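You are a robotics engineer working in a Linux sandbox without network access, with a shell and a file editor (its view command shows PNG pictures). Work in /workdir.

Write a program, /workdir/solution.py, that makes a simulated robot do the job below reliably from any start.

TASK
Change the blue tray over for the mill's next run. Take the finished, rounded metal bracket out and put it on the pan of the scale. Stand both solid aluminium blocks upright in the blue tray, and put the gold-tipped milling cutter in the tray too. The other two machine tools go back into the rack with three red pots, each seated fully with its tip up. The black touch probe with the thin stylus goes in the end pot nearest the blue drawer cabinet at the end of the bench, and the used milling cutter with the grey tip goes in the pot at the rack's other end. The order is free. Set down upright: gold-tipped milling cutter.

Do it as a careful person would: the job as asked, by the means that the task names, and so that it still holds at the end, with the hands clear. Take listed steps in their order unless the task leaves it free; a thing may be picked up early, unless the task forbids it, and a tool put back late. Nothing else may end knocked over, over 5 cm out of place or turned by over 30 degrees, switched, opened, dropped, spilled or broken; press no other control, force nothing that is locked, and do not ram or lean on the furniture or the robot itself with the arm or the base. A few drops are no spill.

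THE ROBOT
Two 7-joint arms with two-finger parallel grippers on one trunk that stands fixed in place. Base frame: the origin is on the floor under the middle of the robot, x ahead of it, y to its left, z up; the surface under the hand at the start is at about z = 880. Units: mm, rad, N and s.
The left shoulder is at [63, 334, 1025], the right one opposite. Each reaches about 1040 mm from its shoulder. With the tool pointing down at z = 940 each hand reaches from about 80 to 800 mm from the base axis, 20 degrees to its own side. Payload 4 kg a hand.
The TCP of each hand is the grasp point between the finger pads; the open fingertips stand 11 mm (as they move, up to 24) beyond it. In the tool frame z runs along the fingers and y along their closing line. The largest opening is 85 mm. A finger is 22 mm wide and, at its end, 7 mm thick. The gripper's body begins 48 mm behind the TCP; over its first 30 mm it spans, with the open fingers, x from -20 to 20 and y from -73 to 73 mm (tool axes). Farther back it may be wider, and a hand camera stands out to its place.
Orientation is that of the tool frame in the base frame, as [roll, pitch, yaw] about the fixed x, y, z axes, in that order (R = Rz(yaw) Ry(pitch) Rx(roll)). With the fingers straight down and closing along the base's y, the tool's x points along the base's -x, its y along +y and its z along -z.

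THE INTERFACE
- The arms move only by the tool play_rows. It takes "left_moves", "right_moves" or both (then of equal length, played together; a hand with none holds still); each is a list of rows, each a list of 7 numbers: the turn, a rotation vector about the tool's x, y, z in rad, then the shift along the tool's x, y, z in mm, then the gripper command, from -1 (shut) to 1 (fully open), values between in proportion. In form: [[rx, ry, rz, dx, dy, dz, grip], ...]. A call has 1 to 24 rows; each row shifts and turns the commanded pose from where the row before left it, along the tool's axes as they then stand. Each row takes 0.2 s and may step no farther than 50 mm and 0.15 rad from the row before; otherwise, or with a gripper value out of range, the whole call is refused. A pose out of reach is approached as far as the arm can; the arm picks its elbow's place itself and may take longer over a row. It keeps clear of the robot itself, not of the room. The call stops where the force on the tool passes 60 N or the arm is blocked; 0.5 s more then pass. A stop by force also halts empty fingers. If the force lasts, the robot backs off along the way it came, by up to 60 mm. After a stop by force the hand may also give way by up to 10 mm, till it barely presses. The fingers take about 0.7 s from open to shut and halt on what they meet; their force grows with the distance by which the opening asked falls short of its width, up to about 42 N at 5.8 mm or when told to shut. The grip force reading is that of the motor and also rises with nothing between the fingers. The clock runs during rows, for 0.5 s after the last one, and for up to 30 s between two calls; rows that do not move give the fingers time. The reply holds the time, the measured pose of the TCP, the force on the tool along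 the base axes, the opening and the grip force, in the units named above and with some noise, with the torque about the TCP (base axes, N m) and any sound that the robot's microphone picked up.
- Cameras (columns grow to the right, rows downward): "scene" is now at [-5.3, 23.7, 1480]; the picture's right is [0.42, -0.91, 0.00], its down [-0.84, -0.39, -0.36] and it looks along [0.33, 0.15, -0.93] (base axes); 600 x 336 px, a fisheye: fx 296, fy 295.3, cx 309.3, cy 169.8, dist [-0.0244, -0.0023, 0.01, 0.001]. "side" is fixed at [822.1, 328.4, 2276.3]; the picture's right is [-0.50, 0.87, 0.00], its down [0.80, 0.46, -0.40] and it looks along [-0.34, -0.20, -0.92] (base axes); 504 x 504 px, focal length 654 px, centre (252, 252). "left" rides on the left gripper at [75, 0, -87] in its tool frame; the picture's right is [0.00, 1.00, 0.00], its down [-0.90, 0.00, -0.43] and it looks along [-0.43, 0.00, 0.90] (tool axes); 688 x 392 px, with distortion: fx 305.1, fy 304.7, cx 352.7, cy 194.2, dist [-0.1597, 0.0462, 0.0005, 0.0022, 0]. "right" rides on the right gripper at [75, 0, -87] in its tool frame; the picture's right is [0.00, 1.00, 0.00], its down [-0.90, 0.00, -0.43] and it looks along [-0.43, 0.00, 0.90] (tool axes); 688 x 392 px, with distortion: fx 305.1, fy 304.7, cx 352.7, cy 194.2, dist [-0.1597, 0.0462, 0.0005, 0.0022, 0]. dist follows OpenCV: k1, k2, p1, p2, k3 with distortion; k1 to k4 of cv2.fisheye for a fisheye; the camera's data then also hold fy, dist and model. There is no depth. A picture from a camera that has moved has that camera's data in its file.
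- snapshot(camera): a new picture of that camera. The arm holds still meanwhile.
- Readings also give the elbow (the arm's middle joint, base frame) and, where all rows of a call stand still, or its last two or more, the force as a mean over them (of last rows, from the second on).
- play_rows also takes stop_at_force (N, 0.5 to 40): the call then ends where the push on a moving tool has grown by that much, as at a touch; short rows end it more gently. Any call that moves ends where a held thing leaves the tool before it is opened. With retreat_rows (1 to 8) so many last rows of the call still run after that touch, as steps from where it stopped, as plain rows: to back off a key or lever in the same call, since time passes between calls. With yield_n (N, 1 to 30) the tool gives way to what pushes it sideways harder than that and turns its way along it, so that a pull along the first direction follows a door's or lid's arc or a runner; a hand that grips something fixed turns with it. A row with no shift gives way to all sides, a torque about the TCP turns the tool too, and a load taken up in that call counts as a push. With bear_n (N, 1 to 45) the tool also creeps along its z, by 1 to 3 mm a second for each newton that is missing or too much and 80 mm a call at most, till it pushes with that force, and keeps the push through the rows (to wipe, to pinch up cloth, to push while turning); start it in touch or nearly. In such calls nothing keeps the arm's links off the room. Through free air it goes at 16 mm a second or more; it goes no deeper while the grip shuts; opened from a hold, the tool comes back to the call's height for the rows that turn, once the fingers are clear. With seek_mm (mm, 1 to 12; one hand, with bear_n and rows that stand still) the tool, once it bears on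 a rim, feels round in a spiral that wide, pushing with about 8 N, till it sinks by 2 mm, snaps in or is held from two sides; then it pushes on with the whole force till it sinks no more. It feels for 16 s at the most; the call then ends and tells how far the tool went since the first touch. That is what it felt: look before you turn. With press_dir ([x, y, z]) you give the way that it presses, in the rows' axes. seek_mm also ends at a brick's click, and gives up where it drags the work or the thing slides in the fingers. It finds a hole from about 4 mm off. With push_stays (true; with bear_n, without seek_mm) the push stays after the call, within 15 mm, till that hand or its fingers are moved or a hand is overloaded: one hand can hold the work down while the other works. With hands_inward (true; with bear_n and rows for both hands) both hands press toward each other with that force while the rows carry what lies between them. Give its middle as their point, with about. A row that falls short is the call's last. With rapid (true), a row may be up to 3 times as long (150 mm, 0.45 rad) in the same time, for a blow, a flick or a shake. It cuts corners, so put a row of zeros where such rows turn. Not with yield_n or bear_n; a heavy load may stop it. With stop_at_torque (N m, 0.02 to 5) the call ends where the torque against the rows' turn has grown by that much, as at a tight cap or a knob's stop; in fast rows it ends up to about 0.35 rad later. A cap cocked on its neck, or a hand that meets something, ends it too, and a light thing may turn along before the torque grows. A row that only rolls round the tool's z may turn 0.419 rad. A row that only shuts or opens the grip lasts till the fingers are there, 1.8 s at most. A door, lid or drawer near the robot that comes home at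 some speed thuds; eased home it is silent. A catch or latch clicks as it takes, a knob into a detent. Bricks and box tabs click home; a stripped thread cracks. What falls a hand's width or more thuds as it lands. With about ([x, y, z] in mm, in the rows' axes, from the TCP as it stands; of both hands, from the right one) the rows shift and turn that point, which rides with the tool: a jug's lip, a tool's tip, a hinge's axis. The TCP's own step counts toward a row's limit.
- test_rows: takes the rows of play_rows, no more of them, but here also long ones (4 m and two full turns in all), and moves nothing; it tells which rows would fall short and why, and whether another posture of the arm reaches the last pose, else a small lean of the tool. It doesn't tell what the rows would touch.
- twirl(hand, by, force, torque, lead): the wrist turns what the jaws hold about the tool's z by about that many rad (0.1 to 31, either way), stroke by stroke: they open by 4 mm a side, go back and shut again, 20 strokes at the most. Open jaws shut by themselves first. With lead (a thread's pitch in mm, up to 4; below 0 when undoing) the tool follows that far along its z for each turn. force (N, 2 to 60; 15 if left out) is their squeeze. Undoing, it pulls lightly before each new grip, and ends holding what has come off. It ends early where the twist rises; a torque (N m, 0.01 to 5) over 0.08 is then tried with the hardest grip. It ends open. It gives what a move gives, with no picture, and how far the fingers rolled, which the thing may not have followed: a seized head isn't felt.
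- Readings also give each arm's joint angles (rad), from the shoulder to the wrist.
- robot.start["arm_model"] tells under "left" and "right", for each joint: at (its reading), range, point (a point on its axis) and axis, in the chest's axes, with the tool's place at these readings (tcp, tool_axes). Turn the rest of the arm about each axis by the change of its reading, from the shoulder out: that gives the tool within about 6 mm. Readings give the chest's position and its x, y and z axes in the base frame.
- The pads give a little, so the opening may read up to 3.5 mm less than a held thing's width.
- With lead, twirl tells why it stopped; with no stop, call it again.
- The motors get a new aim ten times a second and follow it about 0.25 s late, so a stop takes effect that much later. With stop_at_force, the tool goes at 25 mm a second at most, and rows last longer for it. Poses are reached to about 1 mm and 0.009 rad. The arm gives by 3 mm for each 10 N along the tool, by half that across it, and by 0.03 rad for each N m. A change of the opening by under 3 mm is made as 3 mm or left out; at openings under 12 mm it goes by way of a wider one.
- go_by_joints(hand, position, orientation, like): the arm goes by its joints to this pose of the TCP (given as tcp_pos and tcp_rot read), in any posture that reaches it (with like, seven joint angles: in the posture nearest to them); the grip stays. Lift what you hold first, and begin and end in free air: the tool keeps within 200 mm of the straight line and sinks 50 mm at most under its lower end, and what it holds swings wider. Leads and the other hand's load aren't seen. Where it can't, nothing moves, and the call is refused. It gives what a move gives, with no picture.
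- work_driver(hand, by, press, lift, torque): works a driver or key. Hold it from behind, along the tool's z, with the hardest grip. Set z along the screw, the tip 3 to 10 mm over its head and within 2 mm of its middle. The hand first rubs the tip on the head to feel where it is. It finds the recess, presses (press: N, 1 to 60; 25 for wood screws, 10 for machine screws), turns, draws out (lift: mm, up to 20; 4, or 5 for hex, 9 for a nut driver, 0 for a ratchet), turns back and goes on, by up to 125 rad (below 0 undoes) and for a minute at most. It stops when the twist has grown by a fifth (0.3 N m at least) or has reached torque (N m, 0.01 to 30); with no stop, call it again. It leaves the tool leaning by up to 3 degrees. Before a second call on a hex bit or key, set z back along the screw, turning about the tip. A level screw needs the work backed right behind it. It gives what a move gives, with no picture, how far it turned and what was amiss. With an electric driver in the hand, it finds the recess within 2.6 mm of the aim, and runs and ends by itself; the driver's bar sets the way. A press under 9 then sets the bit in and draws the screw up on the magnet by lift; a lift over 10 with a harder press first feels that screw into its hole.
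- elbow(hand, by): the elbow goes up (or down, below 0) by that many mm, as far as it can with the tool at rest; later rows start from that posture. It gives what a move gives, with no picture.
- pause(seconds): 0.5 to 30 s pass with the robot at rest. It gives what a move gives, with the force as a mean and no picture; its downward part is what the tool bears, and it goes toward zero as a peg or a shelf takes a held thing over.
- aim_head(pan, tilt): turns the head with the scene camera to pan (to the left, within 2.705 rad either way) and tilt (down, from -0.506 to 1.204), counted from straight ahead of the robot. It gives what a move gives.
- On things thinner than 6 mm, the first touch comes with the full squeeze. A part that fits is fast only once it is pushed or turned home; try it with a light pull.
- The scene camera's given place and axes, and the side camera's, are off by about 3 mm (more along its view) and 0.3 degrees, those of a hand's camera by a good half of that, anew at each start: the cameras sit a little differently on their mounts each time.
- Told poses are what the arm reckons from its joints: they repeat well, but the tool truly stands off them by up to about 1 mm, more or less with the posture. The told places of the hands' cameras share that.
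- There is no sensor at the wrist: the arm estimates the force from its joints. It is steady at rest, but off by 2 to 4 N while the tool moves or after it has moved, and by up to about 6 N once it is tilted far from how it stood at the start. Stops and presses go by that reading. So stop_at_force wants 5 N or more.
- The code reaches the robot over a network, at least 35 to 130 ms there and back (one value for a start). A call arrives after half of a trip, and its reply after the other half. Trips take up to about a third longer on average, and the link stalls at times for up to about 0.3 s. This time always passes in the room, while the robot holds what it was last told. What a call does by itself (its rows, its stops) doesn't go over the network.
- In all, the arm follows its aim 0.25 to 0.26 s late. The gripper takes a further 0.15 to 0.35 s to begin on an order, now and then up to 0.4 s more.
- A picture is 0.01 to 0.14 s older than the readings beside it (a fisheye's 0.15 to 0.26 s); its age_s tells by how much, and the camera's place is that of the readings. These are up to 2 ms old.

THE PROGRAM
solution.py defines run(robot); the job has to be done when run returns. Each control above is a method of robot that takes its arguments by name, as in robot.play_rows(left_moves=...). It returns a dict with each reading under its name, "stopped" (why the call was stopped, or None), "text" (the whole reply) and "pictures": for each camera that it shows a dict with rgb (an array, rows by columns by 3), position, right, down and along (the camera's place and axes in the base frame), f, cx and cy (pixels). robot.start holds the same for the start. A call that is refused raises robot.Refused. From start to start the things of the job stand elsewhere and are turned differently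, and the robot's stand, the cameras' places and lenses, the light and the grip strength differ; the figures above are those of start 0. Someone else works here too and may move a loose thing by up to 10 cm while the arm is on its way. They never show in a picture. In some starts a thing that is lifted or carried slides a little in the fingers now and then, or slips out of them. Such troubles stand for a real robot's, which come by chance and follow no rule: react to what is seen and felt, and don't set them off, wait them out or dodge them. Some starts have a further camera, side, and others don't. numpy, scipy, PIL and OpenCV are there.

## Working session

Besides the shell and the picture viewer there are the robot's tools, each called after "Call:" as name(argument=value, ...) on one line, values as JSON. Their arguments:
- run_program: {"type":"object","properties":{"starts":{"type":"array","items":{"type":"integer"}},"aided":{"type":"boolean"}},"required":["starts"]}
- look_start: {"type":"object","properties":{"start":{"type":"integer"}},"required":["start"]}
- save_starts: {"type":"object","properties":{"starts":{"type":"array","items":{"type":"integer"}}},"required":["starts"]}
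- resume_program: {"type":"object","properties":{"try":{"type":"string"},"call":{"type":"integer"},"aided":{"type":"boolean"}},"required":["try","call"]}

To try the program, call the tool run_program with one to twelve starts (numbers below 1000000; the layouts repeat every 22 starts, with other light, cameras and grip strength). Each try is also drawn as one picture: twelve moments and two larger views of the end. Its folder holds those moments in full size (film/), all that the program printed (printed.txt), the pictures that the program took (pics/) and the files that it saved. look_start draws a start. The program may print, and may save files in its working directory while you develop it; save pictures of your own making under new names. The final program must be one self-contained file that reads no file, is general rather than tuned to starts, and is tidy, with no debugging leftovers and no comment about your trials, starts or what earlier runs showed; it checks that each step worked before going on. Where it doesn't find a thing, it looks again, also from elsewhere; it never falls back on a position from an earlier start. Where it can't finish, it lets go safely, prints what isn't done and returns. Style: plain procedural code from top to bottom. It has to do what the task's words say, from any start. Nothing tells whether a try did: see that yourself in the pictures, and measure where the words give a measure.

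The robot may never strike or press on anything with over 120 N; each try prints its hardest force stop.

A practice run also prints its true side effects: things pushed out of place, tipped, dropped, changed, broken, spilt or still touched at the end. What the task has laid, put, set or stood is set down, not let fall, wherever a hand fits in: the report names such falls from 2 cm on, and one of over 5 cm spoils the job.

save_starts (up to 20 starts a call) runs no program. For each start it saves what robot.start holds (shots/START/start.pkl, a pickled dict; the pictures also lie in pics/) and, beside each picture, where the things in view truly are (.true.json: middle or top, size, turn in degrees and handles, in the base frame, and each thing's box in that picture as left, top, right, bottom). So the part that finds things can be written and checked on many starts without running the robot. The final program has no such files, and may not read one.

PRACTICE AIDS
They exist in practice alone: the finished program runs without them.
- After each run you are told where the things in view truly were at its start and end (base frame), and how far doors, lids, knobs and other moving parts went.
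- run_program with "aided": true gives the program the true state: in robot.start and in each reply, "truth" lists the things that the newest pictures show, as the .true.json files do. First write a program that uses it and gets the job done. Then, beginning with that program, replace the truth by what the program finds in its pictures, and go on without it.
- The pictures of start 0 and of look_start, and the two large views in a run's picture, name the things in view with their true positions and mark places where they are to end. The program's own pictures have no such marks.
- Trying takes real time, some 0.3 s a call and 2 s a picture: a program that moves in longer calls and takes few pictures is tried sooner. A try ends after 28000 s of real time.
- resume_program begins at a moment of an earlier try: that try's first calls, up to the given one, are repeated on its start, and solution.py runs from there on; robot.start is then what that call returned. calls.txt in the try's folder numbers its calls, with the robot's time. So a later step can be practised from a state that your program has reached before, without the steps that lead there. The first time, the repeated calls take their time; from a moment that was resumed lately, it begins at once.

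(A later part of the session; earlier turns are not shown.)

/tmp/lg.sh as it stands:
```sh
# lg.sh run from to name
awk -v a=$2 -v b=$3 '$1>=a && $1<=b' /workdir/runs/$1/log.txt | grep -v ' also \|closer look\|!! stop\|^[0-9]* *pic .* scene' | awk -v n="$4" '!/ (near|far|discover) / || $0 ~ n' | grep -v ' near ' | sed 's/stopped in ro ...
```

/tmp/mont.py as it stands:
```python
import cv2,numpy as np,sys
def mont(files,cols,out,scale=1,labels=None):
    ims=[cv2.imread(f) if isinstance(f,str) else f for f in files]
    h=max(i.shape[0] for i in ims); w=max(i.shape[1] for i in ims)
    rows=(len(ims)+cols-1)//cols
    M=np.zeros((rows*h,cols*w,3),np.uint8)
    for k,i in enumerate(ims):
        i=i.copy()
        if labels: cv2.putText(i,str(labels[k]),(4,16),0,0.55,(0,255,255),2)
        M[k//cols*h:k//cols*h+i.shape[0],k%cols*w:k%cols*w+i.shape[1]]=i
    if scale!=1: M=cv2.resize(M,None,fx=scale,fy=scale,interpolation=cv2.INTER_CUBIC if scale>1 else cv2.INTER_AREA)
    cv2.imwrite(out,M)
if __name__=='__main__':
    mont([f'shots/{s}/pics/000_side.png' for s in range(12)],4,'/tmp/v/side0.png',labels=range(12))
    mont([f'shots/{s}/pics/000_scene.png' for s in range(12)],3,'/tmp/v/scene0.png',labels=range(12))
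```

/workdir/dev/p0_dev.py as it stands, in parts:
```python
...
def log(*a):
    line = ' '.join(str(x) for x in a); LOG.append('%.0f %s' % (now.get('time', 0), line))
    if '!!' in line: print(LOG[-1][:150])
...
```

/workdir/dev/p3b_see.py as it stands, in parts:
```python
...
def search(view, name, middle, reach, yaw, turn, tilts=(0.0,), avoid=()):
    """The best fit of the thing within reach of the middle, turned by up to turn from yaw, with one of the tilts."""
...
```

View /workdir/runs/019_start306/film.png

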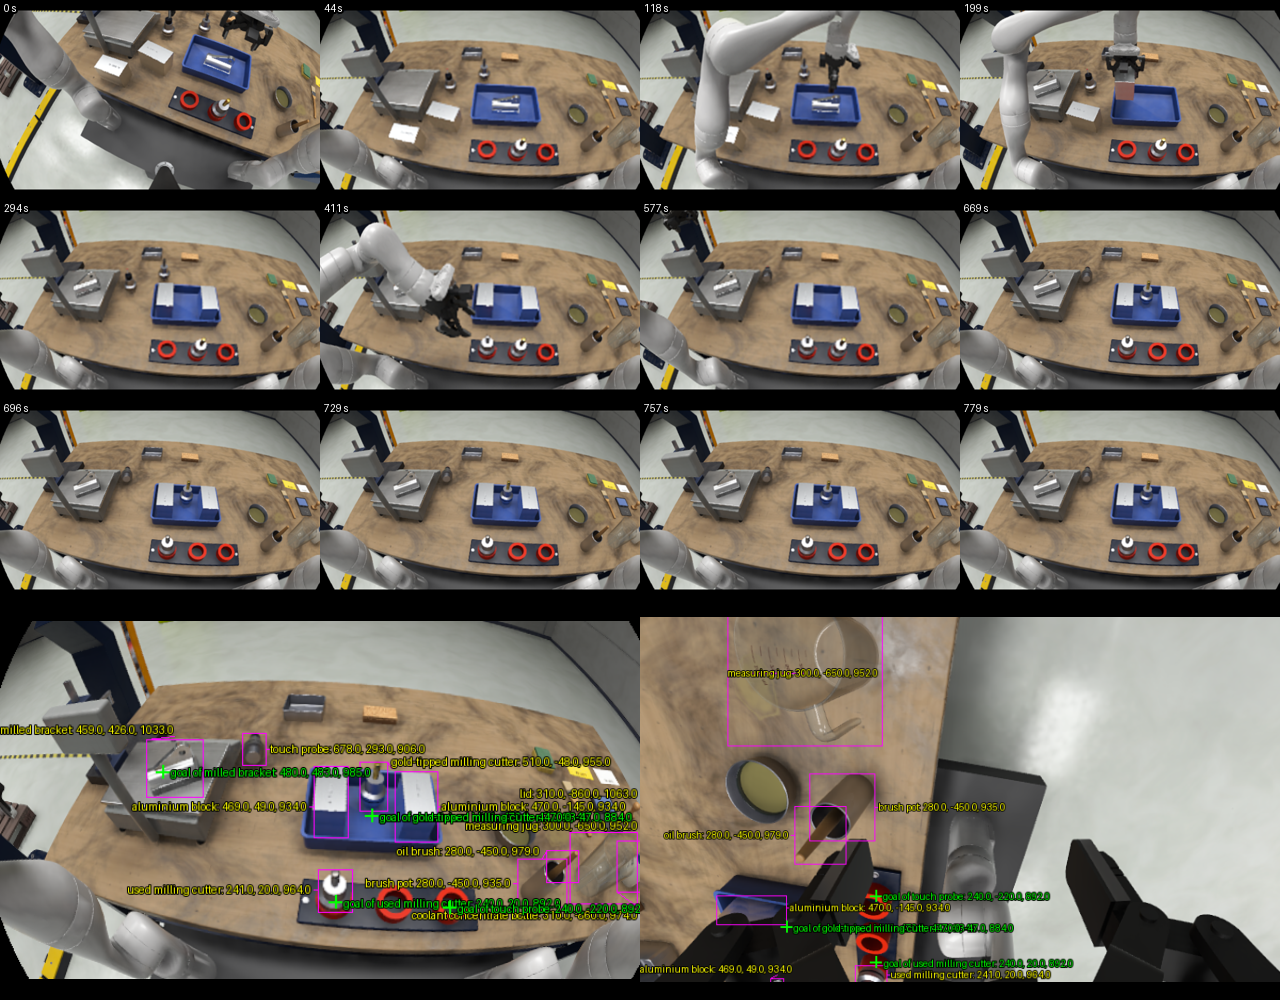

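```bash
cd /workdir; cat > /tmp/slips.py <<'EOF'
import glob,re,sys
import numpy as np
for f in sorted(glob.glob('/workdir/runs/01[0-79]_*/log.txt')+glob.glob('/workdir/runs/02*/log.txt')):
    L=open(f).read().split('\n'); shut=None; done=False
    for i,l in enumerate(L):
        w=l.split()
        if len(w)>1 and w[1]=='shut': shut=int(w[0]); done=False; n=0; zs=l
        if len(w)>1 and w[1]=='move': n+=1
        if '!! lost' in l and not done:
            done=True
            name=' '.join(l.split('lost')[1].split('[')[0].split())
            p=np.array(re.findall(r'-?\d+\.?\d*',l.split('[',1)[1])[:3],float) if '[' in l else 0
            nxt=[m for m in L[i:i+25] if (' near '+name in m or ' far '+name in m)][:2]
            sc=[float(re.search(r'score (-?[\d.]+)',m).group(1)) for m in nxt if 'score' in m]
            print(f.split('/')[3],name.ljust(12),'t',int(w[0])-shut,'leg',n,p.round(),'after',sc)
EOF
python3 /tmp/slips.py
```

```text
014_start201 bracket      t 2 leg 1 [472.   3. 952.] after [0.56, 0.56]
014_start209 bracket      t 2 leg 1 [ 470. -119.  953.] after [0.62, 0.62]
014_start209 probe        t 14 leg 4 [ 238. -271.  956.] after [0.56, 0.56]
014_start209 gold         t 2 leg 1 [ 241. -152.  969.] after [0.72, 0.72]
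016_start234 bracket      t 2 leg 1 [716.  40. 939.] after [0.57, 0.57]
016_start234 gold         t 2 leg 1 [ 388. -199.  953.] after [0.5, 0.5]
016_start234 probe        t 4 leg 1 [ 853.  -44. 1060.] after [0.58, 0.58]
016_start234 probe        t 3 leg 1 [ 855.  -35. 1014.] after [0.01, 0.15]
017_start221 probe        t 10 leg 3 [ 321.  227. 1058.] after [-0.09, 0.29]
017_start221 probe        t 37 leg 18 [ 287.   67. 1059.] after [0.02, 0.2]
017_start223 probe        t 2 leg 1 [244. 416. 942.] after [0.48, 0.48]
019_start301 used         t 2 leg 1 [654. -98. 950.] after [0.59, 0.59]
019_start301 used         t 10 leg 4 [243. -28. 995.] after [0.27, 0.5]
019_start301 used         t 2 leg 1 [260. -65. 975.] after [0.46, 0.46]
019_start302 used         t 2 leg 1 [756.  26. 945.] after [0.61, 0.61]
019_start302 used         t 8 leg 3 [256.  67. 972.] after [0.32, 0.34]
019_start302 second block t 2 leg 1 [498. 247. 941.] after [0.67, 0.67]
019_start302 second block t 2 leg 1 [493. 253. 966.] after [0.7, 0.7]
019_start305 first block  t 2 leg 1 [378. 191. 958.] after [0.7, 0.7]
019_start306 used         t 2 leg 1 [663.  73. 942.] after [0.59, 0.59]
019_start306 used         t 18 leg 7 [ 241.   19. 1014.] after [0.63, 0.63]
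019_start306 probe        t 3 leg 1 [ 557.  239. 1002.] after [-0.03, 0.24]
019_start310 gold         t 1 leg 1 [ 338. -203.  941.] after [0.72, 0.72]
```

```bash
cd /workdir; cat > /tmp/slide.py <<'EOF'
import glob,re
import numpy as np
num=lambda s: np.array(re.findall(r'-?\d+\.?\d*',s),float)
out={}
for f in sorted(glob.glob('/workdir/runs/01[2-69]_*/log.txt')+glob.glob('/workdir/runs/02*/log.txt')):
    L=open(f).read().split('\n')
    for i,l in enumerate(L):
        w=l.split()
        if len(w)>2 and w[1]=='==':
            name=w[2] if w[3]!='block' else 'block'; r=num(l.split('[')[-1].split(']')[0]) if 'None' not in l else None; lost=False; z0=None
        if len(w)>2 and w[1] in('near','far') and (w[2]==name or w[3]==name) and '[' in l: zs=num(l.split('[')[1])[2]
        if 'left the tool' in l or '!! lost' in l: lost=True
        if len(w)>1 and w[1]=='shut': z0=num(l.split('[')[1])[2]-zs
        if len(w)>1 and w[1]=='open' and not lost and z0 is not None and r is not None and len(r)==10:
            out.setdefault(name,[]).append((round(num(l.split('[')[1])[2]-z0-r[5],1),f.split('/')[3]))
        if len(w)>1 and w[1]=='open' and not lost and z0 is not None and r is not None and len(r)!=10:
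            zz=[x for x in r if x in (880,884,893,985)]
            if zz: out.setdefault(name,[]).append((round(num(l.split('[')[1])[2]-z0-zz[-1],1),f.split('/')[3]))
for k,v in out.items(): print(k,len(v),'median',np.median([a for a,b in v]),'min',min(v),[a for a,b in sorted(v)[-9:]])
EOF
cat > /dev/null; python3 /tmp/slide.py; awk '$1>=392 && $1<=410' runs/019_start306/log.txt | cut -c1-230; grep -h ' == ' runs/019_*/log.txt | grep -v None | sed 's/  */ /g; s/\[ /[/' | awk '{n=$3; for(i=1;i<=NF;i++) if($i ~ /^\[/){print n, $(i+2); break}}' | sort | uniq -c | tr '\n' ';'
```

```text
393      move [ 240.1   19.5 1100.6] F [-0.3, 0.7, -9.3] w 42.7 36.6  
393   pic 28 left look_at_load used
393      load used score 0.59 share 0.87 [ 239.15   19.15 1018.18   -1.58    0.      0.  ]
393      tip used score 0.44 share 1.00 [ 240.97   16.73 1018.18   -1.58   -0.02    0.02]
397      move [ 240.1   18.7 1028.3] F [0.5, 0.6, -9.5] w 42.7 36.7  
398      move [ 241.2   18.6 1028.7] F [0.5, 1.2, -9.5] w 42.7 37.0  
399      move [ 240.9   19.  1026.8] F [-0.1, 1.8, -0.4] w 42.5 0.0 stopped in row 3 (left hand): the force on the tool changed by as much as was asked; the commanded pose now lies on the row's line, as far along as the tool got 
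402      move [ 242.    19.5 1096.8] F [1.0, 1.3, -9.9] w 13.2 36.7  
402    !! lost used [ 240.71   18.77 1014.36   -1.58   -0.     -0.  ]
402   pic 29 left look_at_load used
402      load used score 0.20 share 0.38 [241.19  21.01 991.22  -1.58  -0.    -0.  ]
406      move [ 240.6   18.5 1037.2] F [0.3, 1.2, -6.9] w 13.2 36.7 stopped in row 14 (left hand): the force on the tool changed by as much as was asked; the commanded pose now lies on the row's line, as far along as the tool got 
406    !! lost used [239.31  17.77 954.76  -1.58  -0.    -0.  ]
407      move [ 239.9   19.4 1037.1] F [0.6, 0.5, -6.7] w 13.2 37.1 stopped in row 2 (left hand): the force on the tool changed by as much as was asked; the commanded pose now lies on the row's line, as far along as the tool got 
407    !! lost used [238.61  18.67 954.66  -1.58  -0.    -0.  ]
409      open [ 239.8   18.4 1037.3] F [0.4, 0.3, 0.6] w 64.1 0.1  
      8 bracket 1017.;      2 bracket 1032.;      2 bracket 1068.;      1 bracket 972.;      3 first 1012.;      1 first 1016.;      1 first 1067.;      8 first 972.;      1 first 978.;      5 gold 1016.;      7 gold 972.;      6 probe 1016.;      2 probe 1020.;      2 probe 1058.;      1 probe 972.;     11 second 1016.;      1 second 1032.;      5 second 972.;     12 used 1016.;     17 used 957.;      3 used 972.;      2 used 978.;Traceback (most recent call last):
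  File "/tmp/slide.py", line 13, in <module>
    if len(w)>1 and w[1]=='shut': z0=num(l.split('[')[1])[2]-zs
                                                             ^^
NameError: name 'zs' is not defined. Did you mean: 'z0'?
```

```bash
cd /workdir; sed -i 's/^out={}/out={}; zs=0; name=""/; s/01\[2-69\]/01[469]/' /tmp/slide.py; python3 /tmp/slide.py; cat /tmp/stats.py | head -50
```

```text
bracket 30 median 0.1 min (np.float64(-1.9), '019_start300') [np.float64(0.3), np.float64(0.4), np.float64(0.5), np.float64(0.6), np.float64(1.2), np.float64(2.7), np.float64(3.7), np.float64(3.7), np.float64(5.7)]
block 63 median -2.0 min (np.float64(-6.1), '014_start200') [np.float64(2.2), np.float64(2.3), np.float64(3.6), np.float64(4.7), np.float64(5.0), np.float64(5.2), np.float64(8.6), np.float64(8.8), np.float64(21.5)]
used 28 median 0.1 min (np.float64(-1.2), '019_start301') [np.float64(0.5), np.float64(0.7), np.float64(0.8), np.float64(1.5), np.float64(3.0), np.float64(3.3), np.float64(4.4), np.float64(4.5), np.float64(5.2)]
probe 24 median 0.15000000000000002 min (np.float64(-1.4), '019_start303') [np.float64(0.4), np.float64(0.6), np.float64(0.8), np.float64(1.3), np.float64(1.4), np.float64(2.2), np.float64(2.9), np.float64(6.1), np.float64(11.4)]
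gold 27 median 0.0 min (np.float64(-1.1), '014_start202') [np.float64(0.1), np.float64(0.1), np.float64(0.2), np.float64(0.2), np.float64(0.3), np.float64(0.3), np.float64(0.9), np.float64(1.3), np.float64(6.5)]
import sys,glob,re,numpy as np
np.set_printoptions(precision=2,suppress=True,linewidth=200)
R={}
for f in sorted(g for p in sys.argv[1:] for g in glob.glob(f'/workdir/runs/{p}/log.txt')):
    cam=None; tag=''; k=0
    for l in open(f):
        m=re.search(r' pic (\d+) (\w+) (.*)',l)
        if m: cam='head' if m[2]=='scene' else 'hand'; k=m[1]; continue
        m=re.search(r' (near|discover|load|also) ([a-z ]+) score (\S+) share (\S+) \[(.*?)\]( err \[(.*?)\])?',l)
        if m:
            e=np.array(m[7].split(),float) if m[7] else np.zeros(3)
            R.setdefault((cam,m[2].split()[-1],m[1]=='load'),[]).append((float(m[3]),float(m[4]),np.hypot(*e[:2]),f.split('start')[1][:-8]+'#'+k))
for key in sorted(R):
    v=np.array([r[:3] for r in R[key]]); low=sorted(R[key])[:4]
    print(key,len(v),'score',np.percentile(v[:,0],[5,50]),'err',np.percentile(v[:,2],[50,100]),[(r[0],r[3]) for r in low])
```

```bash
cd /workdir; sed -i 's/(near|far|discover) \//(near|far|discover) [a-z]+ (block )?score\//' /tmp/lg.sh; sh /tmp/lg.sh 018_start221 330 520 probe | grep -v ' pic ' | head -70
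```

```text
330 !! fallen probe score 0.49 share 1.00 [792.61 90.69 2.02 1.76 0. ] err [1. -0. 0.] -0.04
357 == probe left lean [2, 3, 0] None merit -5
357 == probe left lean [3, 1, 1] None merit -6
376 far probe score 0.53 share 1.00 [790.69 88.81 2.01 1.79 0. ] err [0. -2. -1.] -0.00
389 down [752. 164. 914.3] F [-0.6, 1.8, -0.9] w 53.2 0.0 
391 shut [752.2 164.3 914. ] F [-1.0, 1.0, -0.1] w 42.0 36.2 
394 hoist [752.4 163.5 1023.3] F [-0.1, 1.0, -9.3] w 41.6 35.7 
394 !! swing probe score 0.29 share 0.62 [787.21 147.94 2.29 0.44 -0.18] err [-5. 9. 2.] -0.12
402 move [753.2 162.7 960.3] F [-0.5, 0.3, -2.8] w 41.6 35.1 STOP9 the force on the tool 
404 move [753.2 163.1 960.2] F [0.2, 0.4, -3.1] w 41.6 35.5 STOP4 the force on the tool 
406 open [753.2 163.1 960.2] F [1.5, 0.8, 1.8] w 53.2 0.0 
410 far probe score 0.09 share 1.00 [846.2 170.09 2.89 0.65 0. ] err [65. -70. 50.] -1.15
434 far probe score 0.03 share 1.00 [791.06 198.95 3.07 0.45 0. ] err [22. -51. 54.] -1.35
456 !! fallen probe score 0.52 share 0.93 [800.51 209.64 2.56 1.78 0. ] err [2. -0. -0.] -0.02
482 == probe left lean [2, 3, 0] None merit -7
482 == probe left lean [2, 3, 0] None merit -15
482 == probe left lean [3, 3, 1] None merit -24
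509 far probe score 0.48 share 0.93 [798.5 207.51 2.53 1.82 0. ] err [1. -1. -0.] 0.02
```

```bash
cd /workdir; sh /tmp/lg.sh 018_start226 60 700 'probe|used' | grep -v ' pic ' | head -70; cat /tmp/l3.py; cat /tmp/dd.py
```

```text
100 == used left lean 0.62 [441.11 -47.07 972. 239.63 -78.08 893. -0. 0. 0. 2.3 ] merit 21
121 far used score 0.63 share 1.00 [642.47 -17.07 0. 0. 0. ] err [0. -0. 0.] 0.00
130 down [641.7 -16.3 964.4] F [0.9, -1.8, -0.2] w 85.2 0.0 
132 shut [641.6 -16.3 964.5] F [0.9, -1.5, -0.3] w 43.2 38.3 
135 move [641.3 -15.7 1056. ] F [-0.3, -1.7, -10.7] w 43.2 38.5 
138 move [440.7 -48.1 1056.8] F [0.1, -2.9, -8.1] w 43.2 38.4 
138 move [473.1 -41. 1055.8] F [-2.8, -1.6, -7.4] w 43.2 38.6 
140 !! dropped used [483.14 -42.29 972. ]
142 open [374.7 -56.5 1056.3] F [0.3, -2.1, 1.8] w 64.8 0.1 
145 far used score 0.23 share 0.64 [462.55 56.75 0. 0. 0. ] err [72. 53. 9.] -0.94
157 far used score 0.22 share 0.97 [371.16 32.8 0. 0. 0. ] err [-20. 29. 13.] -0.94
157 discover used score 0.42 share 0.37 [628.69 487.76 0. 0. 0. ] err [238. 484. 9.] -0.94
168 far used score 0.37 share 0.69 [574.64 381.25 0. 0. 0. ] err [184. 377. 114.] -0.94
177 == probe right lean 0.62 [429.04 -98.46 1012. 240.51 -319.87 893. 0.52 0. 0. 4.08] merit 10
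202 far probe score 0.48 share 1.00 [617.16 123.09 0. 0. 0. ] err [1. 1. 0.] 0.00
210 down [617.4 123.3 964.9] F [0.1, -0.8, 0.1] w 85.2 0.0 
213 shut [616.2 123.7 965.4] F [-0.7, -0.7, -0.1] w 42.8 38.5 
216 move [617.3 123.7 1097. ] F [-0.2, -1.1, -7.6] w 42.8 38.5 
219 move [427. -96.7 1098.3] F [-0.4, -1.0, -7.7] w 42.8 39.1 
221 move [340.7 -193.2 1096.7] F [0.4, -0.8, -8.9] w 42.8 38.5 
222 !! dropped probe [348.87 -191.58 1012. ]
224 open [275.8 -269.3 1097. ] F [1.2, -1.2, 0.2] w 64.3 0.0 
228 far probe score 0.28 share 1.00 [246.69 -320.33 0.42 0. 0. ] err [-68. -229. 65.] -1.80
238 far probe score 0.21 share 1.00 [316.87 -77.11 0.42 0. 0. ] err [2. 14. 52.] -1.80
238 discover probe score 0.24 share 1.00 [512.2 409.13 0. 0. 0. ] err [197. 500. 157.] -1.80
238 far used score 0.40 share 0.37 [629.28 488.25 0. 0. 0. ] err [237. 484. 9.] -0.94
249 far probe score 0.25 share 0.97 [263.95 -100.8 0.42 0. 0. ] err [-51. -10. 65.] -1.80
265 far used score 0.36 share 0.43 [584.59 364.01 0. 0. 0. ] err [193. 360. 114.] -0.94
281 !! fallen probe score 0.43 share 1.00 [224.11 -50.48 -0.86 0.48 0. ] err [-67. 13. 67.] -1.31
312 == probe left lean [0, 0, 0] None merit 27
326 far probe score 0.43 share 1.00 [234.25 -68.94 -0.94 0.23 0. ] err [-70. 8. 68.] -1.57
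339 down [244.1 -82.4 981.5] F [0.0, 1.6, 1.5] w 53.2 0.0 
341 shut [244.2 -82.1 982.2] F [-0.1, 0.1, 2.1] w 0.0 31.4 
343 open [244.3 -82.1 982.1] F [-0.1, 0.2, 2.2] w 52.8 0.0 
347 far probe score 0.43 share 1.00 [234.58 -78.67 -0.1 0.12 0. ] err [-71. 11. 67.] -1.68
364 far probe score 0.22 share 1.00 [315.16 -80.57 -1.01 0. 0. ] err [0. 10. 52.] -1.80
364 discover probe score 0.24 share 1.00 [512.86 409.61 0. 0. 0. ] err [198. 501. 157.] -1.80
364 far used score 0.40 share 0.37 [628.87 488.14 0. 0. 0. ] err [237. 484. 9.] -0.94
376 far probe score 0.22 share 0.99 [298.09 -86.75 -1.01 0. 0. ] err [-17. 4. 52.] -1.80
394 far used score 0.31 share 0.99 [615.68 615.1 0. 0. 0. ] err [224. 611. 9.] -0.94
412 !! fallen probe score 0.27 share 1.00 [262.54 -32.04 -2.08 0.46 0. ] err [-69. 29. 67.] -1.34
454 !! fallen probe score 0.44 share 1.00 [320.44 -166.38 1.61 1.78 0. ] err [3. 1. -0.] -0.02
484 == probe left lean [0, 0, 0] None merit -7
520 far probe score 0.56 share 1.00 [316.11 -166.94 1.59 1.79 0. ] err [-0. 0. -1.] -0.01
533 down [316. -88.1 919.9] F [0.0, 0.4, 2.2] w 53.2 0.0 STOP11 the force on the tool 
550 far used score 0.40 share 0.37 [629.19 488.27 0. 0. 0. ] err [237. 484. 9.] -0.94
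559 far used score 0.38 share 0.72 [576.1 382.77 0. 0. 0. ] err [184. 379. 114.] -0.94
568 == probe right lean [0, 0, 0] None merit -10
597 far probe score 0.54 share 1.00 [317.43 -166.19 1.59 1.78 0. ] err [1. 1. -0.] -0.01
610 down [316.5 -86.1 919.8] F [-0.4, -0.8, 1.7] w 53.2 0.1 STOP11 the force on the tool 
624 far used score 0.40 share 0.37 [629.35 488.29 0. 0. 0. ] err [237. 484. 9.] -0.94
633 far used score 0.37 share 0.68 [577.44 382.15 0. 0. 0. ] err [185. 378. 114.] -0.94
641 == probe left lean [2, 0, 0] None merit -11
675 far probe score 0.55 share 1.00 [315.98 -167.08 1.59 1.79 0. ] err [-1. -0. -1.] -0.00
688 down [315.3 -83.8 916.8] F [2.2, 1.6, 1.2] w 52.8 0.1 STOP11 the force on the tool 
import sys; sys.path.insert(0,'/tmp')
from dd import *
ims=[]
for a in sys.argv[1:]:
    r,i=a.split('#'); d=data(sorted(glob.glob(f'/workdir/runs/*_start{r}'))[-1])[int(i)]
    im=bgr(d); im=cv2.resize(im,(800,456),interpolation=cv2.INTER_CUBIC); cv2.putText(im,a+' '+d['tag'],(5,20),0,.6,(0,255,255),2); ims.append(im)
if len(ims)%2: ims.append(ims[0]*0)
cv2.imwrite('/tmp/v/a.png',np.vstack([np.hstack(ims[i:i+2]) for i in range(0,len(ims),2)]))
import pickle,sys,cv2,numpy as np,glob
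sys.path.insert(0,'/tmp'); sys.path.insert(0,'/workdir/dev')
from mont import mont
def data(run):
    D=pickle.load(open(run+'/data.pkl','rb'))
    for d in D: d['run']=run.split('/')[-1]
    return D
def rgb(d): return cv2.imdecode(d['pic']['png'],1)
def bgr(d): return rgb(d)[:,:,::-1].copy()
exec(''.join(open(f'/workdir/dev/{f}.py').read() for f in('p1_head','p0_dev','p2_plan','p2b_choose','p3a_looks','p3b_see','p4_move','p3c_find')))
def pic(d):
    c=dict(d['pic']); c['rgb']=rgb(d)
    for k in('position','right','down','along'): c[k]=np.array(c[k],float)
    return c
def tworld(d):
    world.clear(); world.update(d['world']); return true_world(d['truth'])
def alldata(pat='runs/01[12]_*'):
    return [d for r in sorted(glob.glob('/workdir/'+pat)) for d in data(r)]
_st=pickle.load(open('/workdir/shots/0/start.pkl','rb'))
for h in HANDS: arms[h]=make_arm(_st,h)
def setup(d):
    """world = truth (with remembered things), now = readings; gives the view"""
    W=tworld(d); world.update(W); now.update(d['now']); return make_view(pic(d)),W
def overlay(view,name,t,im=None,k=2):
    if im is None: im=cv2.resize(view['rgb'][:,:,::-1],None,fx=k,fy=k,interpolation=cv2.INTER_CUBIC)
    P,w,sh=expected_marks(view,t['kind'],t['pose'],blockers_of(view,name))
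    c,r=project(view,P@axes_of(t['pose']).T+t['pose'][:3])
    for a,b,x in zip(c,r,w): cv2.circle(im,(int((a+.5)*k),int((b+.5)*k)),1,(0,255,0) if x[:2].any() else (255,0,255) if x.sum()>0 else (0,255,255),-1)
    return im
```

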